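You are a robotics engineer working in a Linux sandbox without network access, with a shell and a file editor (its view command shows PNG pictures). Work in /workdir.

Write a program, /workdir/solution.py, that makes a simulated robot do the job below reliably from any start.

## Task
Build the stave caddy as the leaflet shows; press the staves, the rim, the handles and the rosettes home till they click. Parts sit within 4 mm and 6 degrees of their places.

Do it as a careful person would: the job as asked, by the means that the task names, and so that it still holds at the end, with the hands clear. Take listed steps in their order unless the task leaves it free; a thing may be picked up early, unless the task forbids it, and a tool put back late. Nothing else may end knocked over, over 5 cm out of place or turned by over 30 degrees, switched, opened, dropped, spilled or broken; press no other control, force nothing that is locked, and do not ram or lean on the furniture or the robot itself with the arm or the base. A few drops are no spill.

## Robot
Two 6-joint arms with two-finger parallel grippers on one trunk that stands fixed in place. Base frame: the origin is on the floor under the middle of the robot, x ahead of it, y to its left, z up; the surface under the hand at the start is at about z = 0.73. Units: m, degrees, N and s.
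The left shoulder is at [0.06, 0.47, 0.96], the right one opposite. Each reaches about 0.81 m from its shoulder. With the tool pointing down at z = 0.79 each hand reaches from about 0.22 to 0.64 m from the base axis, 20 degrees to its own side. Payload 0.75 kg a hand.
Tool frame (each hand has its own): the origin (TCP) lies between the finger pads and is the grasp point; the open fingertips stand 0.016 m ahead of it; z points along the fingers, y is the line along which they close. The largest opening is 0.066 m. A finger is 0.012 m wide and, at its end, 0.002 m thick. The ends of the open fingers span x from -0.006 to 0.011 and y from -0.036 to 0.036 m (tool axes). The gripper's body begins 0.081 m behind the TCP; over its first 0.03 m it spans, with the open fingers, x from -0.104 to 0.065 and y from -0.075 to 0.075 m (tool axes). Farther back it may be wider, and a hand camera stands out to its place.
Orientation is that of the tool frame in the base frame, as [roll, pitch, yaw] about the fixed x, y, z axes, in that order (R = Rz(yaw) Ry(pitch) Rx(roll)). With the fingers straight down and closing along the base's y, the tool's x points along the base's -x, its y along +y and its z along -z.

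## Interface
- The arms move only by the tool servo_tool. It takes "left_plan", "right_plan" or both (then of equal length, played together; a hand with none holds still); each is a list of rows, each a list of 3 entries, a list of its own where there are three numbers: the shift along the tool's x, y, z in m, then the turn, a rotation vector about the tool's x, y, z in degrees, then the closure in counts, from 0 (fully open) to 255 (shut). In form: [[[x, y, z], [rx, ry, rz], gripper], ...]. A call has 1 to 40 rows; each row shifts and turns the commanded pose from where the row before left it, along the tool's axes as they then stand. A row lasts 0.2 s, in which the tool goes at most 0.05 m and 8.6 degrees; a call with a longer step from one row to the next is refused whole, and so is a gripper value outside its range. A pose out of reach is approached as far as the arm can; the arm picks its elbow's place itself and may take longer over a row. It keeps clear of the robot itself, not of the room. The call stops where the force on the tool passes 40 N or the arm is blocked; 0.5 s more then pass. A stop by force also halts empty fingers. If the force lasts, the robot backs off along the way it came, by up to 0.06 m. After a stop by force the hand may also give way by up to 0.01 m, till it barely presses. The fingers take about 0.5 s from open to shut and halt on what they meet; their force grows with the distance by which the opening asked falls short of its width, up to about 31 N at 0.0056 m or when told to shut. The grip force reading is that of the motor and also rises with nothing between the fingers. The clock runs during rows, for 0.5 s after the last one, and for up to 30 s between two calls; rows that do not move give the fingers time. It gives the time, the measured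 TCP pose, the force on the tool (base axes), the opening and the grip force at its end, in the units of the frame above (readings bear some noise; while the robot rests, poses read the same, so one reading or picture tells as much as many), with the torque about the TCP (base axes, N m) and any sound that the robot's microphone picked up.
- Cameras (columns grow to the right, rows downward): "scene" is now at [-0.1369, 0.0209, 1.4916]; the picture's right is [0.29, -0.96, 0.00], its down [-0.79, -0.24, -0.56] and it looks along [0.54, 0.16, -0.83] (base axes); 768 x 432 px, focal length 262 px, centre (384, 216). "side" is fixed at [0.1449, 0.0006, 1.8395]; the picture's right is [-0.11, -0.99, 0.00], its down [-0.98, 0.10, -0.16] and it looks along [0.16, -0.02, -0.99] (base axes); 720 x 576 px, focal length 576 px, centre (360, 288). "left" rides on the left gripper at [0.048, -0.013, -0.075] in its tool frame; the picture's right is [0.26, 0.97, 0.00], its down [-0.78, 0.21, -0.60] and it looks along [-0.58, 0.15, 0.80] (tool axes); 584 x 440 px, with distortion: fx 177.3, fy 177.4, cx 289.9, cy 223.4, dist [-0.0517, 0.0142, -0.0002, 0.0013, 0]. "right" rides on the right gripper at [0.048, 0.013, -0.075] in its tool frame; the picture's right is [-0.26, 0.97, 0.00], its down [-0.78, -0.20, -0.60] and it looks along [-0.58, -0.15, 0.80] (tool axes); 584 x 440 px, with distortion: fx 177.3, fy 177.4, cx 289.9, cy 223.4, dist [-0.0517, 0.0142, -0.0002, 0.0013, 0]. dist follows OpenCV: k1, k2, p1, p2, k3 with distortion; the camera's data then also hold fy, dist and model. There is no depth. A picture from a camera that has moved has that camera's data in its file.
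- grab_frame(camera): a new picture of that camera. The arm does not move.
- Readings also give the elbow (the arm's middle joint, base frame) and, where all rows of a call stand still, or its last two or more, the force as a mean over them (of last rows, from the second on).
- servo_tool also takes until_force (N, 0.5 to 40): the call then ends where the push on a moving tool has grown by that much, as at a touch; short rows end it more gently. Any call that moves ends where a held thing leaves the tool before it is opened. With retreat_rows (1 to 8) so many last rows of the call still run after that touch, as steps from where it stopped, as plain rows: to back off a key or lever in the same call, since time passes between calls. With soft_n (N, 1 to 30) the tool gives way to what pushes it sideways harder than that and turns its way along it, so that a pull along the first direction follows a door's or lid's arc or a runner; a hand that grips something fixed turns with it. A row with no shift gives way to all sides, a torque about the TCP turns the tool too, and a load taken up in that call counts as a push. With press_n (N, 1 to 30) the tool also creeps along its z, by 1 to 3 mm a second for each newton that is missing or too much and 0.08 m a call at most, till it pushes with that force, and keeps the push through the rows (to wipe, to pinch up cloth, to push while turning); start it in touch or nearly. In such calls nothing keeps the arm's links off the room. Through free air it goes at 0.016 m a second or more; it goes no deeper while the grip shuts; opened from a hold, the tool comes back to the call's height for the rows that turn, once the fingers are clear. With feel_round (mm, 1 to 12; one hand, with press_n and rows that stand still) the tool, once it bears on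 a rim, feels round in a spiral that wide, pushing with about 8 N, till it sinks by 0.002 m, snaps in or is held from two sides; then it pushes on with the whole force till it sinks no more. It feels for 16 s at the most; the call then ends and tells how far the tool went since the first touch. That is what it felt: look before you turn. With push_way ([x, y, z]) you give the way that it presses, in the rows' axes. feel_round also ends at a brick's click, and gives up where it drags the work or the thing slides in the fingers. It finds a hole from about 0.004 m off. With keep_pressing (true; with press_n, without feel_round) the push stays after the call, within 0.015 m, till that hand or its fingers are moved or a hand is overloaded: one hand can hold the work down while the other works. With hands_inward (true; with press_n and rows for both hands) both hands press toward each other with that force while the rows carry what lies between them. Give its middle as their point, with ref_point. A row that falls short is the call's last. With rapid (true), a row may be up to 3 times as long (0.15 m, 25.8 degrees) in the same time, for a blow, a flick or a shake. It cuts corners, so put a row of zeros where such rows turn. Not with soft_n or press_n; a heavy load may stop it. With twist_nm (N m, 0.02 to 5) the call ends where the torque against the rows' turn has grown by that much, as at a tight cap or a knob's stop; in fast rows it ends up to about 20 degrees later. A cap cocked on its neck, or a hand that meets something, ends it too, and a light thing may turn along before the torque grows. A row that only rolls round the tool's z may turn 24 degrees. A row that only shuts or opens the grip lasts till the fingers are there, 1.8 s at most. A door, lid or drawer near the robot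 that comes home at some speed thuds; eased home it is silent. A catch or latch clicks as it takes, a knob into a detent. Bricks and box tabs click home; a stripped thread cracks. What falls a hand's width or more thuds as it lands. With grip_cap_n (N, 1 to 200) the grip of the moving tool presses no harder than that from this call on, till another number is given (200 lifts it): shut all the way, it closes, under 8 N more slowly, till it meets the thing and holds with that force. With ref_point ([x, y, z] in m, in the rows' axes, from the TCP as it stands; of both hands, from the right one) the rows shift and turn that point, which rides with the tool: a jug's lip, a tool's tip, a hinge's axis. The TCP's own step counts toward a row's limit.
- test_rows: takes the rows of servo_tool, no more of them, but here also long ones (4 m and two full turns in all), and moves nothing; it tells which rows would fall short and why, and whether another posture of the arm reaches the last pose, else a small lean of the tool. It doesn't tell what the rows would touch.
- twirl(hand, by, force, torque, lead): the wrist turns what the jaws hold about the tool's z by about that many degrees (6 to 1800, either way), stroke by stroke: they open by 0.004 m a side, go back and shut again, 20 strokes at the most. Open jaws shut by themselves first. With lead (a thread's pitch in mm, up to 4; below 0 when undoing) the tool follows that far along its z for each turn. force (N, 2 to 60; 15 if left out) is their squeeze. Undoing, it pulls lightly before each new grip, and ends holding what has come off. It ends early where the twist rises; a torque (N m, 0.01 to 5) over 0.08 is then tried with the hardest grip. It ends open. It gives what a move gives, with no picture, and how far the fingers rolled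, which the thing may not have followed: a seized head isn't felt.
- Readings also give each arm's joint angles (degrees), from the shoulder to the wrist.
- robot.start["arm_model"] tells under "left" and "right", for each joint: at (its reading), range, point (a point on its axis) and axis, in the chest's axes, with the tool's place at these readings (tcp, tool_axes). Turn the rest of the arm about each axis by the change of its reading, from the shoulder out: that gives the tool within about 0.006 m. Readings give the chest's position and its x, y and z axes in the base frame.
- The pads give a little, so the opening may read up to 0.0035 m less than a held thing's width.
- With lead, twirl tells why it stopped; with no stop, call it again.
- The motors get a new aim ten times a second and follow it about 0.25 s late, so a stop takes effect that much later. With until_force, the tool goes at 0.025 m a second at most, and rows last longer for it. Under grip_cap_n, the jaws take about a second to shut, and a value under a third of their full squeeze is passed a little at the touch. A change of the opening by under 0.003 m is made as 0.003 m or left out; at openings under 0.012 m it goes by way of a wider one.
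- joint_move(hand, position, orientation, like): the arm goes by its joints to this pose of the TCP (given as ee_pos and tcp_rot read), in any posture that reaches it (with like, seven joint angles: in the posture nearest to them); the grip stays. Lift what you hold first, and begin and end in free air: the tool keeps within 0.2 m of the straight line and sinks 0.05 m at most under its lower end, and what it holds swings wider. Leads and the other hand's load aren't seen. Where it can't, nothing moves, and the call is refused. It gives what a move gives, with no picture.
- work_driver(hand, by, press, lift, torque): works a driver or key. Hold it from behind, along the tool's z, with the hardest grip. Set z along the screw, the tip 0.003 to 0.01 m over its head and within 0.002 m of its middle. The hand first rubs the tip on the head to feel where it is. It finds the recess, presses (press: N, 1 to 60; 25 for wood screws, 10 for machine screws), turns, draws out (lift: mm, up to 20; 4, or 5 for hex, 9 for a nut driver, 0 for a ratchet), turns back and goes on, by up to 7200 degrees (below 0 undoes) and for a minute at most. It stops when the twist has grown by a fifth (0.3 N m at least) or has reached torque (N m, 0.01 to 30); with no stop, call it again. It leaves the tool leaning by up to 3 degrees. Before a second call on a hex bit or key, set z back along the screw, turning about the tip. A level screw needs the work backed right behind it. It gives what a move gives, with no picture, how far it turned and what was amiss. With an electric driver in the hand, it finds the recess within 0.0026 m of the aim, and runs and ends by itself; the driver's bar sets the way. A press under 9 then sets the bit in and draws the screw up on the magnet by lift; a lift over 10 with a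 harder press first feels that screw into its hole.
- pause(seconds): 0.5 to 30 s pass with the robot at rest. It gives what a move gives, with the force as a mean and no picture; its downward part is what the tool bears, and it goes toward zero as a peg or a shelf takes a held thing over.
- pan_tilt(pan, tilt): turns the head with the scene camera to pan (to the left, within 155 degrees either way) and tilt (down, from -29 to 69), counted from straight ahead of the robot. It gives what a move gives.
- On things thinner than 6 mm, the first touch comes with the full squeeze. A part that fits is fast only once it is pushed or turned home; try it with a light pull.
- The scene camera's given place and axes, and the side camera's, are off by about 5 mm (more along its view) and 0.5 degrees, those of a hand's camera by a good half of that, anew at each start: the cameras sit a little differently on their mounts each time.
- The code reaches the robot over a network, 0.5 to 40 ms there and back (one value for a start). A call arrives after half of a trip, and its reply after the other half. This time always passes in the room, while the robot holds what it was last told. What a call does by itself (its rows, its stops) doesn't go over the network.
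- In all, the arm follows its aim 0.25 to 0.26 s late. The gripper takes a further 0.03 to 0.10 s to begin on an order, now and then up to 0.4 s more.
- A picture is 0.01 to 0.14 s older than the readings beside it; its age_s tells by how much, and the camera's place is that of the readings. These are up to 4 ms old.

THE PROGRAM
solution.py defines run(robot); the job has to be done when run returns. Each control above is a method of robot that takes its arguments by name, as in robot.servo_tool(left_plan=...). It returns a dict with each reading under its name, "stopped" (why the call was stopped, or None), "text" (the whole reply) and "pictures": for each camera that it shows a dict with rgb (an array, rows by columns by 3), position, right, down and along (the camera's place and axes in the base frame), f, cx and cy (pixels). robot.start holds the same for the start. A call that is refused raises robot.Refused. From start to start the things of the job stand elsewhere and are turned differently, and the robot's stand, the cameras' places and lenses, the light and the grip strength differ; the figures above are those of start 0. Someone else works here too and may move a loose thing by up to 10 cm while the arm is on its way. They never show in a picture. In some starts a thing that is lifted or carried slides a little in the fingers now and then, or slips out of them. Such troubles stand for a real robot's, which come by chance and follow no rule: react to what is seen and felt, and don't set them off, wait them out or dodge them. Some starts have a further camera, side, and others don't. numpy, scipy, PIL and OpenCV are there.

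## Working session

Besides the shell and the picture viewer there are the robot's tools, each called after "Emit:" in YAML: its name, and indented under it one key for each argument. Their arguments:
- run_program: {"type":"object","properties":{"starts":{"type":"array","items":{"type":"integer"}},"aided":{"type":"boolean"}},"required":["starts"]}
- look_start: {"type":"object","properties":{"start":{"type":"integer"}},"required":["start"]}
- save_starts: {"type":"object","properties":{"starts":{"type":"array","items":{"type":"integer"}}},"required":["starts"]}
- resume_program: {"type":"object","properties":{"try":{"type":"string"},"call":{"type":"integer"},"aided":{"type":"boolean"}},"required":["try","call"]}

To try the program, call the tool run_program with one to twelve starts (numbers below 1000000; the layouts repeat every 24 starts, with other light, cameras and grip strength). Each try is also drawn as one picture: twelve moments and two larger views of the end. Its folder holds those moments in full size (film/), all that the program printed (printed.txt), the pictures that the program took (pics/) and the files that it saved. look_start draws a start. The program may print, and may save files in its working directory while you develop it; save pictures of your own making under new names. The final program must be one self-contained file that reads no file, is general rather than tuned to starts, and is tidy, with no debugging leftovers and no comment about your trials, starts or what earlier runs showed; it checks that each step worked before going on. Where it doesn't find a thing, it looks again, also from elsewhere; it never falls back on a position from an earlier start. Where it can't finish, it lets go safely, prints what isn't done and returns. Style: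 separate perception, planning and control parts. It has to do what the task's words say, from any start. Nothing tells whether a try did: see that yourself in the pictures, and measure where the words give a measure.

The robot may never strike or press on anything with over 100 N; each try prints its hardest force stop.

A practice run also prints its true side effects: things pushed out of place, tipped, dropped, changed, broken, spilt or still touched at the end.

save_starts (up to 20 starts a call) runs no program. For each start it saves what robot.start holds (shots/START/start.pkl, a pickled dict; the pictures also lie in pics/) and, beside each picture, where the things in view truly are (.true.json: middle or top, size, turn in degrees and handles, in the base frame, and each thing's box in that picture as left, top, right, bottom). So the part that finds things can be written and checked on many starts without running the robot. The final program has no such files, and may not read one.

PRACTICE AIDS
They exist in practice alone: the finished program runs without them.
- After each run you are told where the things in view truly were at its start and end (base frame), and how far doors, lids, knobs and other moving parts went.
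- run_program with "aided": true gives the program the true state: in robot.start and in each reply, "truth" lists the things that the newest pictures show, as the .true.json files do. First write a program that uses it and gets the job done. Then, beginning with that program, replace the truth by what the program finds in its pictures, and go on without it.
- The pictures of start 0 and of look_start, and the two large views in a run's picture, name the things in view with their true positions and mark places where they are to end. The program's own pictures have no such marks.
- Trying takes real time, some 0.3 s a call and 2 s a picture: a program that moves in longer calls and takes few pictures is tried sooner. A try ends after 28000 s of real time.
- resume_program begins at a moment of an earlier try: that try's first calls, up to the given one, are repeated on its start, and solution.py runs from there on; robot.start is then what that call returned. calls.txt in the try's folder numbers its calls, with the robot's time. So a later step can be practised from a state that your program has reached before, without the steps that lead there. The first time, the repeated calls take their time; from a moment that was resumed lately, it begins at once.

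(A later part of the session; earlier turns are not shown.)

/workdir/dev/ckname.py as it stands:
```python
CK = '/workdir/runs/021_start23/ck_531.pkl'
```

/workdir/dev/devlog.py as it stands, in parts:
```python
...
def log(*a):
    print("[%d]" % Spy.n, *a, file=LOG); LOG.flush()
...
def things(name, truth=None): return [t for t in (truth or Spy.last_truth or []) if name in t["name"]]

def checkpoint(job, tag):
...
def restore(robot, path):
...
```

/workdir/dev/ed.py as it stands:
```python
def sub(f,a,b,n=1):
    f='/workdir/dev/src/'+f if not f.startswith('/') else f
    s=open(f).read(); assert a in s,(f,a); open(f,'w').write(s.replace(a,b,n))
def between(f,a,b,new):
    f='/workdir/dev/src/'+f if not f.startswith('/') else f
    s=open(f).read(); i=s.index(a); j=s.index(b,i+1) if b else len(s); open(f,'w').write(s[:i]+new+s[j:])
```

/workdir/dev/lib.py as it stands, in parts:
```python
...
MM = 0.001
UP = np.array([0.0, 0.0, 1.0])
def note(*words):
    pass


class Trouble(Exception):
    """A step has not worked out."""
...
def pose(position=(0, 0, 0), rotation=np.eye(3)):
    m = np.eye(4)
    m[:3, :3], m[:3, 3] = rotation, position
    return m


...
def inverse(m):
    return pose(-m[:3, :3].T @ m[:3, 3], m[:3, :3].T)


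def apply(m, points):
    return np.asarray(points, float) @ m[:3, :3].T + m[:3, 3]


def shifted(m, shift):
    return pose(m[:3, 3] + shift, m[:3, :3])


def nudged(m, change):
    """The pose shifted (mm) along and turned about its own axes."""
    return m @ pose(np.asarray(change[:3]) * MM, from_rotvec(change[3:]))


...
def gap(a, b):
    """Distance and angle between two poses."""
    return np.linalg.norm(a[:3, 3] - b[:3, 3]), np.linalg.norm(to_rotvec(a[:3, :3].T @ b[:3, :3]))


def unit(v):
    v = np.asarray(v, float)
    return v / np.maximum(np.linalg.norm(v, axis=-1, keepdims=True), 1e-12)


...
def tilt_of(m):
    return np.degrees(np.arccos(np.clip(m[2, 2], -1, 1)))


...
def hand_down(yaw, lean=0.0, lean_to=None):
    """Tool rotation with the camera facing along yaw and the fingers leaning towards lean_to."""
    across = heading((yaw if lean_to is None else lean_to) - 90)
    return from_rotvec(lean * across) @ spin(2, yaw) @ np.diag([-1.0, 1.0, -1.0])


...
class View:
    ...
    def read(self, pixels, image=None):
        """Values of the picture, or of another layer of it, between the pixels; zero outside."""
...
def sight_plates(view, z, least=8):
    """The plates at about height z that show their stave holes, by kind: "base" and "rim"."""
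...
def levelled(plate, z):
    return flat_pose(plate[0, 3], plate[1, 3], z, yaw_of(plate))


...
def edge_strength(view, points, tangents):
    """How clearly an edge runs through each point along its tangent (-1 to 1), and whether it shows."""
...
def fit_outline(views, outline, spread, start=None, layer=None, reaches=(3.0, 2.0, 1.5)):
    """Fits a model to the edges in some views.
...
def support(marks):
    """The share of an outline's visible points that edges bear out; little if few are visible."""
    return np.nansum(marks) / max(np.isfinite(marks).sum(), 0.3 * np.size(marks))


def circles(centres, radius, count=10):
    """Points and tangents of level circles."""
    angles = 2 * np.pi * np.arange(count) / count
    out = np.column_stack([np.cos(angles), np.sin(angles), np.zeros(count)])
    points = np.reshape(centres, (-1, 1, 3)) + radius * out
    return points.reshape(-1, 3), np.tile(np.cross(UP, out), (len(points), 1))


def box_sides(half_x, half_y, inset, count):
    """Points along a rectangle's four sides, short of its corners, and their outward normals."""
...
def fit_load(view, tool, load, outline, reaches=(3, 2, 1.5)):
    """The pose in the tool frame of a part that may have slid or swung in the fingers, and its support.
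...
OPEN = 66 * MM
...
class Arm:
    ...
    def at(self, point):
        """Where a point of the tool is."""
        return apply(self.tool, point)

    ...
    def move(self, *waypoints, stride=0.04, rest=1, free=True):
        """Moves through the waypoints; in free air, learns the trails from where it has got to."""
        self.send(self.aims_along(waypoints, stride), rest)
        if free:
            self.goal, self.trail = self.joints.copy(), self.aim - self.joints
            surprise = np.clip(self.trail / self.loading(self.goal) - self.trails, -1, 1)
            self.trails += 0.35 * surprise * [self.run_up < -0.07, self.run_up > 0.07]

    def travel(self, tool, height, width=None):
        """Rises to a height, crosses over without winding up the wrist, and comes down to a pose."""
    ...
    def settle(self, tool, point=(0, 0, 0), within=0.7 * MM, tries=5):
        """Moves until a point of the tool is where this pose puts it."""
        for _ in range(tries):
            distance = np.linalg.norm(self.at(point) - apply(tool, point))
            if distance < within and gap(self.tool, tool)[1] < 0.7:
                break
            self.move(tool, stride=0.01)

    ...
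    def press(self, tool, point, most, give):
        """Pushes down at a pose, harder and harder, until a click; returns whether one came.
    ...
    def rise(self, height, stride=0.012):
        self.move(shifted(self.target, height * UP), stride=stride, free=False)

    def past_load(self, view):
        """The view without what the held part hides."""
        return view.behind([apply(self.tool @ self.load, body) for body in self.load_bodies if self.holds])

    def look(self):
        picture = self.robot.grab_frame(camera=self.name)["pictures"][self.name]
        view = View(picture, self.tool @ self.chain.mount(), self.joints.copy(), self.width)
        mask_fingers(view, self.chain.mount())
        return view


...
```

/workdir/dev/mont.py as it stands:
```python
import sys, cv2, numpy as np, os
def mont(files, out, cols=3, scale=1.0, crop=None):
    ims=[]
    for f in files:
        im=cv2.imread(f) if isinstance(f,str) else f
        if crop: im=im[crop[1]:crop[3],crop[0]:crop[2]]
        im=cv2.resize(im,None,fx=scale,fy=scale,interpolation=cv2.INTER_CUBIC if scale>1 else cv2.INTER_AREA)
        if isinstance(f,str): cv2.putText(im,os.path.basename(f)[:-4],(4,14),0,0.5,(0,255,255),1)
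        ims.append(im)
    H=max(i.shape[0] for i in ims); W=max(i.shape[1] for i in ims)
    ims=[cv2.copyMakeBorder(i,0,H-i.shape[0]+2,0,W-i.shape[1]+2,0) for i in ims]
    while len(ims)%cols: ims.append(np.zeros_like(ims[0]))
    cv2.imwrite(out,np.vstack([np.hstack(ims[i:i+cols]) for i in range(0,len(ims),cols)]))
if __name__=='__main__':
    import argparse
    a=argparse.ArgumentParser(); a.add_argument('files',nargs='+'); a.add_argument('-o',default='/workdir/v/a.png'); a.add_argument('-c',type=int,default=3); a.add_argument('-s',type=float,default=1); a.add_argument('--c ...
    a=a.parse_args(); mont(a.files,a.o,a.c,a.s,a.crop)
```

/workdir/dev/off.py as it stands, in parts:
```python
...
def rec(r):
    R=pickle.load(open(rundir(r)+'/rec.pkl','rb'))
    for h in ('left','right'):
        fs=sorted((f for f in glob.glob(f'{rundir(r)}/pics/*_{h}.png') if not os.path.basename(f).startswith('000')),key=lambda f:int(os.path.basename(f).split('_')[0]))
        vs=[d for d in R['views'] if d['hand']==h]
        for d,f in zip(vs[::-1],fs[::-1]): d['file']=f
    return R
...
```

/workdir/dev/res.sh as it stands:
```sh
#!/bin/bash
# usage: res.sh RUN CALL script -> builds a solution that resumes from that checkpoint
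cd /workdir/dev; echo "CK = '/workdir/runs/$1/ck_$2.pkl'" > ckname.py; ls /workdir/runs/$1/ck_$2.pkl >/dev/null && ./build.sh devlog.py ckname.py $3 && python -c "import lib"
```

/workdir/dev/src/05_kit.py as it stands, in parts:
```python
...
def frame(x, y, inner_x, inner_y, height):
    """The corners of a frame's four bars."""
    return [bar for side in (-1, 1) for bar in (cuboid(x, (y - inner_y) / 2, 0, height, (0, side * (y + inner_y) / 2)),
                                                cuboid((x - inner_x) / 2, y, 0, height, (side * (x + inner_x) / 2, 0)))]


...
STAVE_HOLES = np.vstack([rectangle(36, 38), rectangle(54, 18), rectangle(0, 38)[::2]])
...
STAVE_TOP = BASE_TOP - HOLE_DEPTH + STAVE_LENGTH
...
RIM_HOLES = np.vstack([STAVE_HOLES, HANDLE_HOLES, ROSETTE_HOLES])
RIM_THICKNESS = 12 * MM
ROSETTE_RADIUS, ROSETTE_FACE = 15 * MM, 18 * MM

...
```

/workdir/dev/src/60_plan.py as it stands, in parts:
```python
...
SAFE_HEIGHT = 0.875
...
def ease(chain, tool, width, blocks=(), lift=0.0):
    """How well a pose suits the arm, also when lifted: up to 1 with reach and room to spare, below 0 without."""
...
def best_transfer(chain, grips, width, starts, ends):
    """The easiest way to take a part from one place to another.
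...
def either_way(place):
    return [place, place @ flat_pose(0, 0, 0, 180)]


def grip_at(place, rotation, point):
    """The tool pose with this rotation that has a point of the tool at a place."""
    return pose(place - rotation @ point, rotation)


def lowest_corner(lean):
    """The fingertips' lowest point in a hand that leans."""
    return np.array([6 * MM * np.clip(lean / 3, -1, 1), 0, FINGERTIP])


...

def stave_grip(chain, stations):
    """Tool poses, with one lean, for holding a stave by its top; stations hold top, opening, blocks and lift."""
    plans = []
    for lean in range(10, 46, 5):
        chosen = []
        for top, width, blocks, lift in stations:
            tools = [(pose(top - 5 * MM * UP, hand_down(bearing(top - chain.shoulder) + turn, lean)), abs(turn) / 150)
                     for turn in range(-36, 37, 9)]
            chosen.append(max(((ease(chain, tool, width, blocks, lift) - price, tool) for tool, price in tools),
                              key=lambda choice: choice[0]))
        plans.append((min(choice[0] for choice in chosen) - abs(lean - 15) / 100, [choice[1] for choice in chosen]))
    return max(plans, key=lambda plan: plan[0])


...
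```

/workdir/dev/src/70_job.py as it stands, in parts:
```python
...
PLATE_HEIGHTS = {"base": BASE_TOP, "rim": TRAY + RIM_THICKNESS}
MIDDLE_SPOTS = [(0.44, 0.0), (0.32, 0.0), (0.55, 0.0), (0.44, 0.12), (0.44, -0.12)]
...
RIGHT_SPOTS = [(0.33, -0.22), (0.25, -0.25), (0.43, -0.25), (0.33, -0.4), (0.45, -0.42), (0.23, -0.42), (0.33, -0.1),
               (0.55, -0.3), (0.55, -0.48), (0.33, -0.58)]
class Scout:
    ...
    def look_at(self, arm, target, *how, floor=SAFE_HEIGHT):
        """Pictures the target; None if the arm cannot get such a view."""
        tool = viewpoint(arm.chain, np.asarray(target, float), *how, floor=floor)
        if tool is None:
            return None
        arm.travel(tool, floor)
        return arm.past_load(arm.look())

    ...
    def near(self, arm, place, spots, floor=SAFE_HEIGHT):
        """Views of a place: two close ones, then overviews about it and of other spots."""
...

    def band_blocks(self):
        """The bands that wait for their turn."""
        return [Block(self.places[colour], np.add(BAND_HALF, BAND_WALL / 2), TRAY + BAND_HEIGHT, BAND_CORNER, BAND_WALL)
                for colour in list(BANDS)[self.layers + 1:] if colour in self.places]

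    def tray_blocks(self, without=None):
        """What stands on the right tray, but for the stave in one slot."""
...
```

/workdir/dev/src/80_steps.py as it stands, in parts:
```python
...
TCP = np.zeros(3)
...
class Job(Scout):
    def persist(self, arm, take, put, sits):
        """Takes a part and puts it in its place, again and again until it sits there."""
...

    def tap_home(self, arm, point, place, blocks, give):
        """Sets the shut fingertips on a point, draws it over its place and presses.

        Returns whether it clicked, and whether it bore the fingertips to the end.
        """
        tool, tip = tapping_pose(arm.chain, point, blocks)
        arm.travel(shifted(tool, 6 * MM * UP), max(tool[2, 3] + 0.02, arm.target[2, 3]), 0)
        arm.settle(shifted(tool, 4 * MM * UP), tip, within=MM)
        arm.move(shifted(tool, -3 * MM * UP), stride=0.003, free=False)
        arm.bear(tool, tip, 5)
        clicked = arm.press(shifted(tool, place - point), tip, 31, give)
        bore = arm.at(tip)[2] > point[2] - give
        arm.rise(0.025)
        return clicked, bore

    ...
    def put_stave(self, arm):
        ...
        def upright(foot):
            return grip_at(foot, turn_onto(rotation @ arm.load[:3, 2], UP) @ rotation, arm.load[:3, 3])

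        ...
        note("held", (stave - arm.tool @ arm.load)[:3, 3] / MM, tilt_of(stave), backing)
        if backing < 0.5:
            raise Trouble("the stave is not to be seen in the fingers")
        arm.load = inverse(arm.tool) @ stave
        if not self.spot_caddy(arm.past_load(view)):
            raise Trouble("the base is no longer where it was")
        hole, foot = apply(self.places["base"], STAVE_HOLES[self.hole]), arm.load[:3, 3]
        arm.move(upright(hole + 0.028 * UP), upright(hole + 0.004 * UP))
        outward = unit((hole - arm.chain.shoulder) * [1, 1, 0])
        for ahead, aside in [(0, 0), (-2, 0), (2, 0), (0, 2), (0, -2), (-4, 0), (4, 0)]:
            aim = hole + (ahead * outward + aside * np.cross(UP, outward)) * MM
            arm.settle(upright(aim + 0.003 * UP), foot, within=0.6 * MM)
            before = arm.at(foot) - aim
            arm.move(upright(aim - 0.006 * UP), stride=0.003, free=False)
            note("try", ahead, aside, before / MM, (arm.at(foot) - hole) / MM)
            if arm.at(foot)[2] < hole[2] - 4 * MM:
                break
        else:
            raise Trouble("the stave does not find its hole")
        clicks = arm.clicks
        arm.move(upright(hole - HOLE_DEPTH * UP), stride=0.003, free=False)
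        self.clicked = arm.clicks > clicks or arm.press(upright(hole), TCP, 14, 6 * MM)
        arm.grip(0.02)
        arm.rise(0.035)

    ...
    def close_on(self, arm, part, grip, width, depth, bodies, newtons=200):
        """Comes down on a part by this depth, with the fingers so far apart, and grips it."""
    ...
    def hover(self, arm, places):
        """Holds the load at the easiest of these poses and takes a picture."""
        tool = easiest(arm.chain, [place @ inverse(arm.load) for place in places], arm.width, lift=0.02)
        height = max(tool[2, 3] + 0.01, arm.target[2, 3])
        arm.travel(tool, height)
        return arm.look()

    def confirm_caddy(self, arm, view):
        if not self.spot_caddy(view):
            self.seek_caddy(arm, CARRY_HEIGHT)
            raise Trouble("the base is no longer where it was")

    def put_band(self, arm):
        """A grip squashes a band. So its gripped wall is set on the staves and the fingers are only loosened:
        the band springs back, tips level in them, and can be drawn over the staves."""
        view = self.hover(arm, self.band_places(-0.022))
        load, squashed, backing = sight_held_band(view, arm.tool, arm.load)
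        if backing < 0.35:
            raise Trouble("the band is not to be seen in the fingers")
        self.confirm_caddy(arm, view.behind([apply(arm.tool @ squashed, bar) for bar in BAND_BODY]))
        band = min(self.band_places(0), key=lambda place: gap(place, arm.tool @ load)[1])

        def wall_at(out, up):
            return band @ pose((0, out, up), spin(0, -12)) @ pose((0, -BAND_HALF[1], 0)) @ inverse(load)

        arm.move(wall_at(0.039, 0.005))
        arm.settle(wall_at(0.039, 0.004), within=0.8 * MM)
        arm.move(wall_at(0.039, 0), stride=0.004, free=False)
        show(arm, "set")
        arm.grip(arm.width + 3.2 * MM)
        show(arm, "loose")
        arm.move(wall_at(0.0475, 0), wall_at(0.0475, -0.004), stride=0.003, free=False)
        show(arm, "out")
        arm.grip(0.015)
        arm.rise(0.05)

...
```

View /workdir/v/a.png

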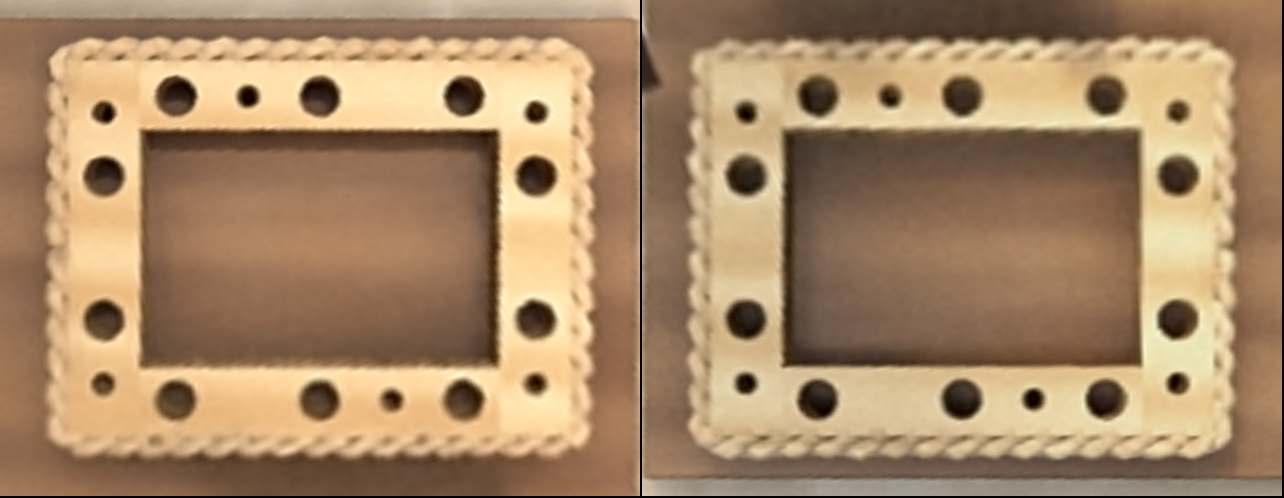

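```bash
cd /workdir/dev; python - <<'E'
from ed import *
sub('05_kit.py','RIM_THICKNESS = 12 * MM\n','''RIM_THICKNESS, RIM_WINDOW = 12 * MM, (44.5 * MM, 29.5 * MM)
RIM_BODY = [bar - RIM_THICKNESS * UP for bar in frame(68, 52, 44, 29, 12)]
''')
open('src/46_rim.py','w').write('''

def rim_edges():
    """Points and tangents of the holes and the window in the rim's top face."""
    window, normals = box_sides(*RIM_WINDOW, 3 * MM, 14)
    parts = [circles(STAVE_HOLES, 5.1 * MM, 12), circles(RIM_HOLES[10:], 2.8 * MM, 10), (window, np.cross(UP, normals))]
    return [np.vstack(column) for column in zip(*parts)]


RIM_EDGES = rim_edges()


def rim_outline(place, eye=None):
    return apply(place, RIM_EDGES[0]), RIM_EDGES[1] @ place[:3, :3].T


def fit_rim(view, place, spread):
    """The pose of the rim's top face, from a guess, and its support; spread is that of its shifts (mm) and turns."""
    trials = np.array(list(itertools.product(range(-6, 7, 2), range(-6, 7, 2), [0], [0], [0], range(-4, 5, 2))), float)
    scores = edge_strength(view, *np.swapaxes([rim_outline(nudged(place, trial)) for trial in trials], 0, 1))[0].mean(1)
    change, marks = fit_outline([view], lambda c, eye: rim_outline(nudged(place, c)), spread, trials[scores.argmax()])
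    return nudged(place, change), support(marks)
''')
sub('60_plan.py','def stave_grip','''def rim_grips():
    """Grips across a long bar of the rim, with the fingertips just above its underside."""
    return [(grip_at(np.array([0, 40.5, -9]) * MM, hand_down(yaw, lean), lowest_corner(lean)), abs(lean) / 100)
            for yaw in (0, 180) for lean in range(-32, 41, 8)]


def stave_grip''')
sub('70_job.py','    def band_blocks','''    def seek_rim(self):
        for view, _ in self.near(self.right, self.places["rim"][:3, 3], RIGHT_SPOTS + MIDDLE_SPOTS):
            sighting = sight_plates(view, PLATE_HEIGHTS["rim"]).get("rim")
            if sighting:
                self.places["rim"] = levelled(sighting.plate, sighting.plate[2, 3])
                return self.places["rim"]
        raise Trouble("the rim is not to be seen")

    def band_blocks''')
# shared insertion
between('80_steps.py','        outward = unit((hole - arm','        clicks = arm.clicks','''        hole = self.feel_in(arm, upright(hole), foot) - upright(hole)[:3, 3] * 0
''')
sub('80_steps.py','''        hole = self.feel_in(arm, upright(hole), foot) - upright(hole)[:3, 3] * 0
''','''        self.feel_in(arm, upright(hole), foot)
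''')
sub('80_steps.py','    def tap_home','''    def feel_in(self, arm, tool, point):
        """Lowers the load into its hole from a pose at the mouth; where it will not go, tries round about."""
        mouth = apply(tool, point)
        outward = unit((mouth - arm.chain.shoulder) * [1, 1, 0])
        for ahead, aside in [(0, 0), (-2, 0), (2, 0), (0, 2), (0, -2), (-4, 0), (4, 0)]:
            aim = shifted(tool, (ahead * outward + aside * np.cross(UP, outward)) * MM)
            arm.settle(shifted(aim, 3 * MM * UP), point, within=0.6 * MM)
            before = arm.at(point) - apply(aim, point)
            arm.move(shifted(aim, -6 * MM * UP), stride=0.003, free=False)
            note("try", ahead, aside, before / MM, (arm.at(point) - mouth) / MM, arm.force)
            if arm.at(point)[2] < mouth[2] - 4 * MM:
                return aim
        raise Trouble("it does not find its hole")

    def tap_home''')
open('src/82_top.py','w').write('''
    # The rim

    def fit_on_rim(self):
        self.clicked = False
        self.persist(self.right, self.take_rim, self.put_rim, self.rim_sits)

    def rim_places(self, above):
        return either_way(levelled(self.places["base"], STAVE_TOP + above))

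    def take_rim(self, arm):
        rim = self.seek_rim()
        easy, grip, rim, _ = best_transfer(arm.chain, rim_grips(), 0.04, (either_way(rim), self.tray_blocks(), 0.1),
                                           (self.rim_places(0), [], 0.05))
        note("rim grip", rim[:3, 3] / MM, easy, 180 - tilt_of(grip), grip[:3, 3] / MM)
        arm.travel(shifted(rim @ grip, 0.05 * UP), SAFE_HEIGHT, 0.05)
        seen, backing = fit_rim(arm.look(), rim, (6, 6, 3, 1, 1, 3))
        note("rim again", (seen - rim)[:3, 3] / MM, tilt_of(seen), backing)
        if backing < 0.5:
            raise Trouble("the rim is no longer where it was")
        self.close_on(arm, seen, grip, 0.04, 0.014, RIM_BODY)
        arm.rise(0.03)

    def put_rim(self, arm):
        aside = np.sign(inverse(arm.load)[:2, 3] + inverse(arm.load)[:2, 0] * 0.02) * 0.015
        view = self.hover(arm, [place @ pose((*aside, 0)) for place in self.rim_places(0.05)])
        load, backing = fit_load(view, arm.tool, arm.load, rim_outline)
        if backing < 0.5:
            raise Trouble("the rim is not to be seen in the fingers")
        arm.load = load
        self.confirm_caddy(arm, arm.past_load(view))
        tool = min(self.rim_places(RIM_THICKNESS), key=lambda place: gap(place, arm.tool @ load)[1]) @ inverse(load)
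        arm.move(shifted(tool, 0.012 * UP), shifted(tool, 0.005 * UP))
        show(arm, "over")
        tool = self.feel_in(arm, tool, load[:3, 3])
        clicks = arm.clicks
        arm.move(shifted(tool, -RIM_THICKNESS * UP), stride=0.003, free=False)
        show(arm, "in")
        self.clicked = arm.clicks > clicks or arm.press(tool, TCP, 14, 6 * MM)
        show(arm, "pressed")
        arm.grip(0.036)
        arm.rise(0.035)

    def rim_sits(self, arm):
        view = self.look_at(arm, self.places["base"][:3, 3] + 0.08 * UP, 0.17)
        seat = self.rim_places(0)[0]
        rim, backing = fit_rim(view, seat, (3, 3, 4, 2, 2, 2))
        note("rim on", (rim - seat)[:3, 3] / MM, tilt_of(rim), backing, self.clicked)
        if not self.clicked:
            tools = [(grip_at(seat[:3, 3], seat[:3, :3] @ hand_down(yaw, lean), lowest_corner(lean)), lean)
                     for yaw in (0, 180) for lean in range(-24, 41, 8)]
            tool, lean = max(tools, key=lambda t: ease(arm.chain, t[0], OPEN, lift=0.03) - abs(t[1]) / 100)
            arm.travel(shifted(tool, 8 * MM * UP), SAFE_HEIGHT, OPEN)
            arm.settle(shifted(tool, 6 * MM * UP), lowest_corner(lean), within=MM)
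            arm.move(shifted(tool, -2 * MM * UP), stride=0.003, free=False)
            self.clicked = arm.press(tool, lowest_corner(lean), 31, 8 * MM)
            show(arm, "both")
            arm.rise(0.03)
        return self.clicked
''')
s=open('src/80_steps.py').read()
s=s.replace('        show(arm, "set")\n','').replace('        show(arm, "loose")\n','').replace('        show(arm, "out")\n','')
open('src/80_steps.py','w').write(s)
E
cat > e11.py <<'E'
def show(arm, tag):
    arm.look(); base = things("base")
    log(tag, arm.width, [(t["name"], t["centre"], t["yaw"], t["tilt"]) for t in things("rim") + things("base") + things("handle") + things("rosette")], arm.force)
TRIES = 2
@guarded
def run(robot):
    job = restore(robot, CK)
    job.fit_on_rim(); job.look_at(job.right, job.places["base"][:3, 3], 0.22); checkpoint(job, "rim")
E
./res.sh 031_start23 672 e11.py
```

```text
(no output)
```

Emit:
resume_program:
  try: "031_start23"
  call: 672
  aided: true

```text
start 23: the program ran to its end; ended at 1288 s after 106 calls; force stops 0; side effects: none; picture: runs/032_start23/film.png
truly, at the start (base frame, m): drilled caddy base middle [0.563, -0.001, 0.739], turned 15.0 degrees; lining pad middle [0.449, -0.475, 0.745], turned 132.0 degrees; plaited band middle [0.594, 0.187, 0.747], turned -3.0 degrees; plaited band middle [0.41, 0.345, 0.747], turned -90.0 degrees; plaited band middle [0.641, 0.336, 0.747], turned -2.0 degrees; plaited band middle [0.41, 0.185, 0.747], turned -90.0 degrees; wooden stave middle [0.555, -0.234, 0.786], turned -82.0 degrees; wooden stave middle [0.562, -0.284, 0.786], turned -82.0 degrees; wooden stave middle [0.569, -0.333, 0.786], turned -82.0 degrees; wooden stave middle [0.575, -0.383, 0.786],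 turned -82.0 degrees; wooden stave middle [0.582, -0.433, 0.786], turned -82.0 degrees; wooden stave middle [0.6, -0.228, 0.786], turned -82.0 degrees; wooden stave middle [0.606, -0.278, 0.786], turned -82.0 degrees; wooden stave middle [0.613, -0.327, 0.786], turned -82.0 degrees; wooden stave middle [0.62, -0.377, 0.786], turned -82.0 degrees; wooden stave middle [0.626, -0.427, 0.786], turned -82.0 degrees
truly, at the end (base frame, m): drilled caddy base middle [0.352, -0.071, 0.739], turned 6.0 degrees; lining pad middle [0.351, -0.069, 0.755], turned -174.0 degrees; plaited band middle [0.351, -0.072, 0.757], turned 6.0 degrees; plaited band middle [0.352, -0.071, 0.775], turned -173.0 degrees; plaited band middle [0.348, -0.032, 0.799], turned 8.0 degrees; plaited band middle [0.377, 0.013, 0.782], turned -7.0 degrees; wooden stave middle [0.383, -0.029, 0.784], turned -44.0 degrees; wooden stave middle [0.403, -0.047, 0.784], turned -13.0 degrees; wooden stave middle [0.347, -0.033, 0.784], turned -19.0 degrees; wooden stave middle [0.407, -0.083, 0.784], turned -71.0 degrees; wooden stave middle [0.312, -0.037, 0.784], turned -13.0 degrees; wooden stave middle [0.391, -0.105, 0.784], turned -47.0 degrees; wooden stave middle [0.296, -0.058, 0.784], turned -33.0 degrees; wooden stave middle [0.356, -0.108, 0.784], turned -46.0 degrees; wooden stave middle [0.3, -0.094, 0.784], turned -19.0 degrees; wooden stave middle [0.32, -0.112, 0.784], turned 15.0 degrees
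e 1707, in persist
    raise Trouble("it does not come to sit right")
<run_path>.Trouble: it does not come to sit right
```

```bash
cd /workdir/runs/032_start23; cut -c1-220 log.txt
```

```text
[674] rim grip [ 362.87 -290.11  749.35] 0.965 0.0 [ 0.  40.5  7.6]
[676] rim again [-0.14  0.87  0.23] 0.131 0.995
[681] closed 0.022 [ 1.15  0.27 -0.28]
[684] load [ 0.23 -0.63  3.5   1.38  0.12  0.17] [0.8  0.89]
[684] caddy [ 0.3  -0.16] 0.502 [0.77] [0.   0.   0.73 0.   0.91 0.69 0.87 0.   0.   0.74]
[685]    >> stopped in row 4 (right hand): the held thing left the tool; the commanded pose is now the measured one
[685] TROUBLE the right arm was stopped: stopped in row 4 (right hand): the held thing left the tool; the commanded pose is now the measured one
[690] rim on [-4.23 -4.33 -0.04] 1.211 0.436 False
[698] press 4 [ 2.85 -0.61  5.69] [ 1.6  2.8 -2. ] 0
[699] press 7 [ 1.51 -1.59  6.05] [ 1.8  3.  -0.8] 0
[700] press 10 [ 0.79 -2.23  6.18] [ 0.2  0.2 -0.6] 0
[701] press 13 [-0.16 -1.85  6.13] [-0.1  1.1  0.4] 0
[702] press 16 [ 0.08 -1.42  4.4 ] [0.8 2.5 0.6] 0
[703] press 19 [-0.82 -1.87  0.36] [ 1.6  1.  19. ] 0
[704] press 22 [ 0.01 -0.83  0.43] [ 0.  -1.2 26.5] 0
[705] press 25 [ 0.28 -0.3   0.51] [-2.2 -2.5 27.8] 0
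[706] press 28 [ 0.13 -0.18  0.46] [-1.2 -1.4 30.6] 0
[707] press 31 [ 0.04 -0.53  0.33] [-1.7 -3.2 32.1] 0
[709] both 0.0655 [('drilled caddy base', [0.352, -0.048, 0.739], -2.0, 0)] [-1.1 -1.6 -0.6]
[746] rim grip [368.6   89.32 759.01] -0.449 0.0 [ 0.  40.5  7.6]
[748] rim again [0.84 0.61 1.75] 7.058 0.979
[754] closed 0.0 [-2.11 99.78 -2.94]
[754] TROUBLE it is not in the fingers
[759] rim on [-3.95 -5.77 -0.19] 5.336 0.437 False
[767] press 4 [-2.95 -2.21 21.38] [ 2.4  5.1 -0.7] 0
[768] press 7 [-4.68 -4.36 23.43] [-0.9 -0.2 -1.5] 0
[769] press 10 [-3.07 -2.31 26.7 ] [-0.6 -1.5 -0.3] 0
[770] press 13 [-1.32  0.37 27.84] [ 0.9  2.2 -0.6] 0
[771] press 16 [-1.08  0.73 27.45] [0.9 3.  0.3] 0
[772] press 19 [-0.11  0.33 27.57] [-0.5  0.2  0.3] 0
[773] press 22 [ 0.05  0.43 26.55] [1.4 0.4 1.1] 0
[774] press 25 [-1.48 -1.01 13.27] [-0.4 -0.4 20.6] 0
[775] press 28 [-0.88  1.88 12.31] [-3.6 -1.  38.4] 0
[777] both 0.0657 [('drilled caddy base', [0.352, -0.071, 0.739], 6.0, 0)] [ 1.8  3.1 -0.1]
[778] Traceback (most recent call last):
  File "solution.py", line 2141, in run
    try: f(robot)
         ~^^^^^^^
  File "solution.py", line 2155, in run
    job.fit_on_rim(); job.look_at(job.right, job.places["base"][:3, 3], 0.22); checkpoint(job, "rim")
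    ~~~~~~~~~~~~~~^^
  File "solution.py", line 2016, in fit_on_rim
    self.persist(self.right, self.take_rim, self.put_rim, self.rim_sits)
    ~~~~~~~~~~~~^^^^^^^^^^^^^^^^^^^^^^^^^^^^^^^^^^^^^^^^^^^^^^^^^^^^^^^^
  File "solution.py", line 1707, in persist
    raise Trouble("it does not come to sit right")
<run_path>.Trouble: it does not come to sit right
```

```bash
cd /workdir/dev; python -c "
from off import *
R=rec('032')
print([d['n'] for d in R['views']])
for n,name,kw,rep in R['calls']:
    if 680<n<690: print(n,name,rep.get('right_width'),rep.get('right_finger_force'),rep.get('right_ee_pos'),rep.get('heard'),rep.get('right_wrist_force'))
mont([d['file'] for d in R['views'] if d['n'] in (676,684,690,748)],'/workdir/v/a.png',2,1.2,crop=(0,0,584,360))
"
```

```text
[674, 676, 684, 690, 709, 712, 714, 716, 718, 720, 722, 724, 726, 728, 730, 732, 734, 736, 738, 740, 742, 744, 746, 748, 759, 777]
681 servo_tool 0.022 32.9 [0.3247, -0.289, 0.7571] None [1.3, 0.8, 5.8]
682 servo_tool 0.022 33.2 [0.3248, -0.2893, 0.7871] None [-0.7, 0.4, -2.7]
683 servo_tool 0.022 32.7 [0.3343, 0.0183, 0.8906] None [1.0, 0.8, 2.0]
684 grab_frame None None None None None
685 servo_tool 0.0 25.6 [0.3497, 0.0003, 0.8607] None [0.6, 1.1, 2.1]
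686 servo_tool 0.0 25.9 [0.3514, 0.0037, 0.865] None [2.4, 3.8, -1.2]
687 servo_tool 0.008 0.0 [0.3507, 0.003, 0.8665] None [0.3, 1.2, 0.2]
688 servo_tool 0.008 0.0 [0.3526, 0.0051, 0.9532] None [-0.1, 0.3, -1.8]
689 servo_tool 0.008 0.1 [0.3741, -0.0227, 0.9347] None [2.4, 4.7, 0.5]
```

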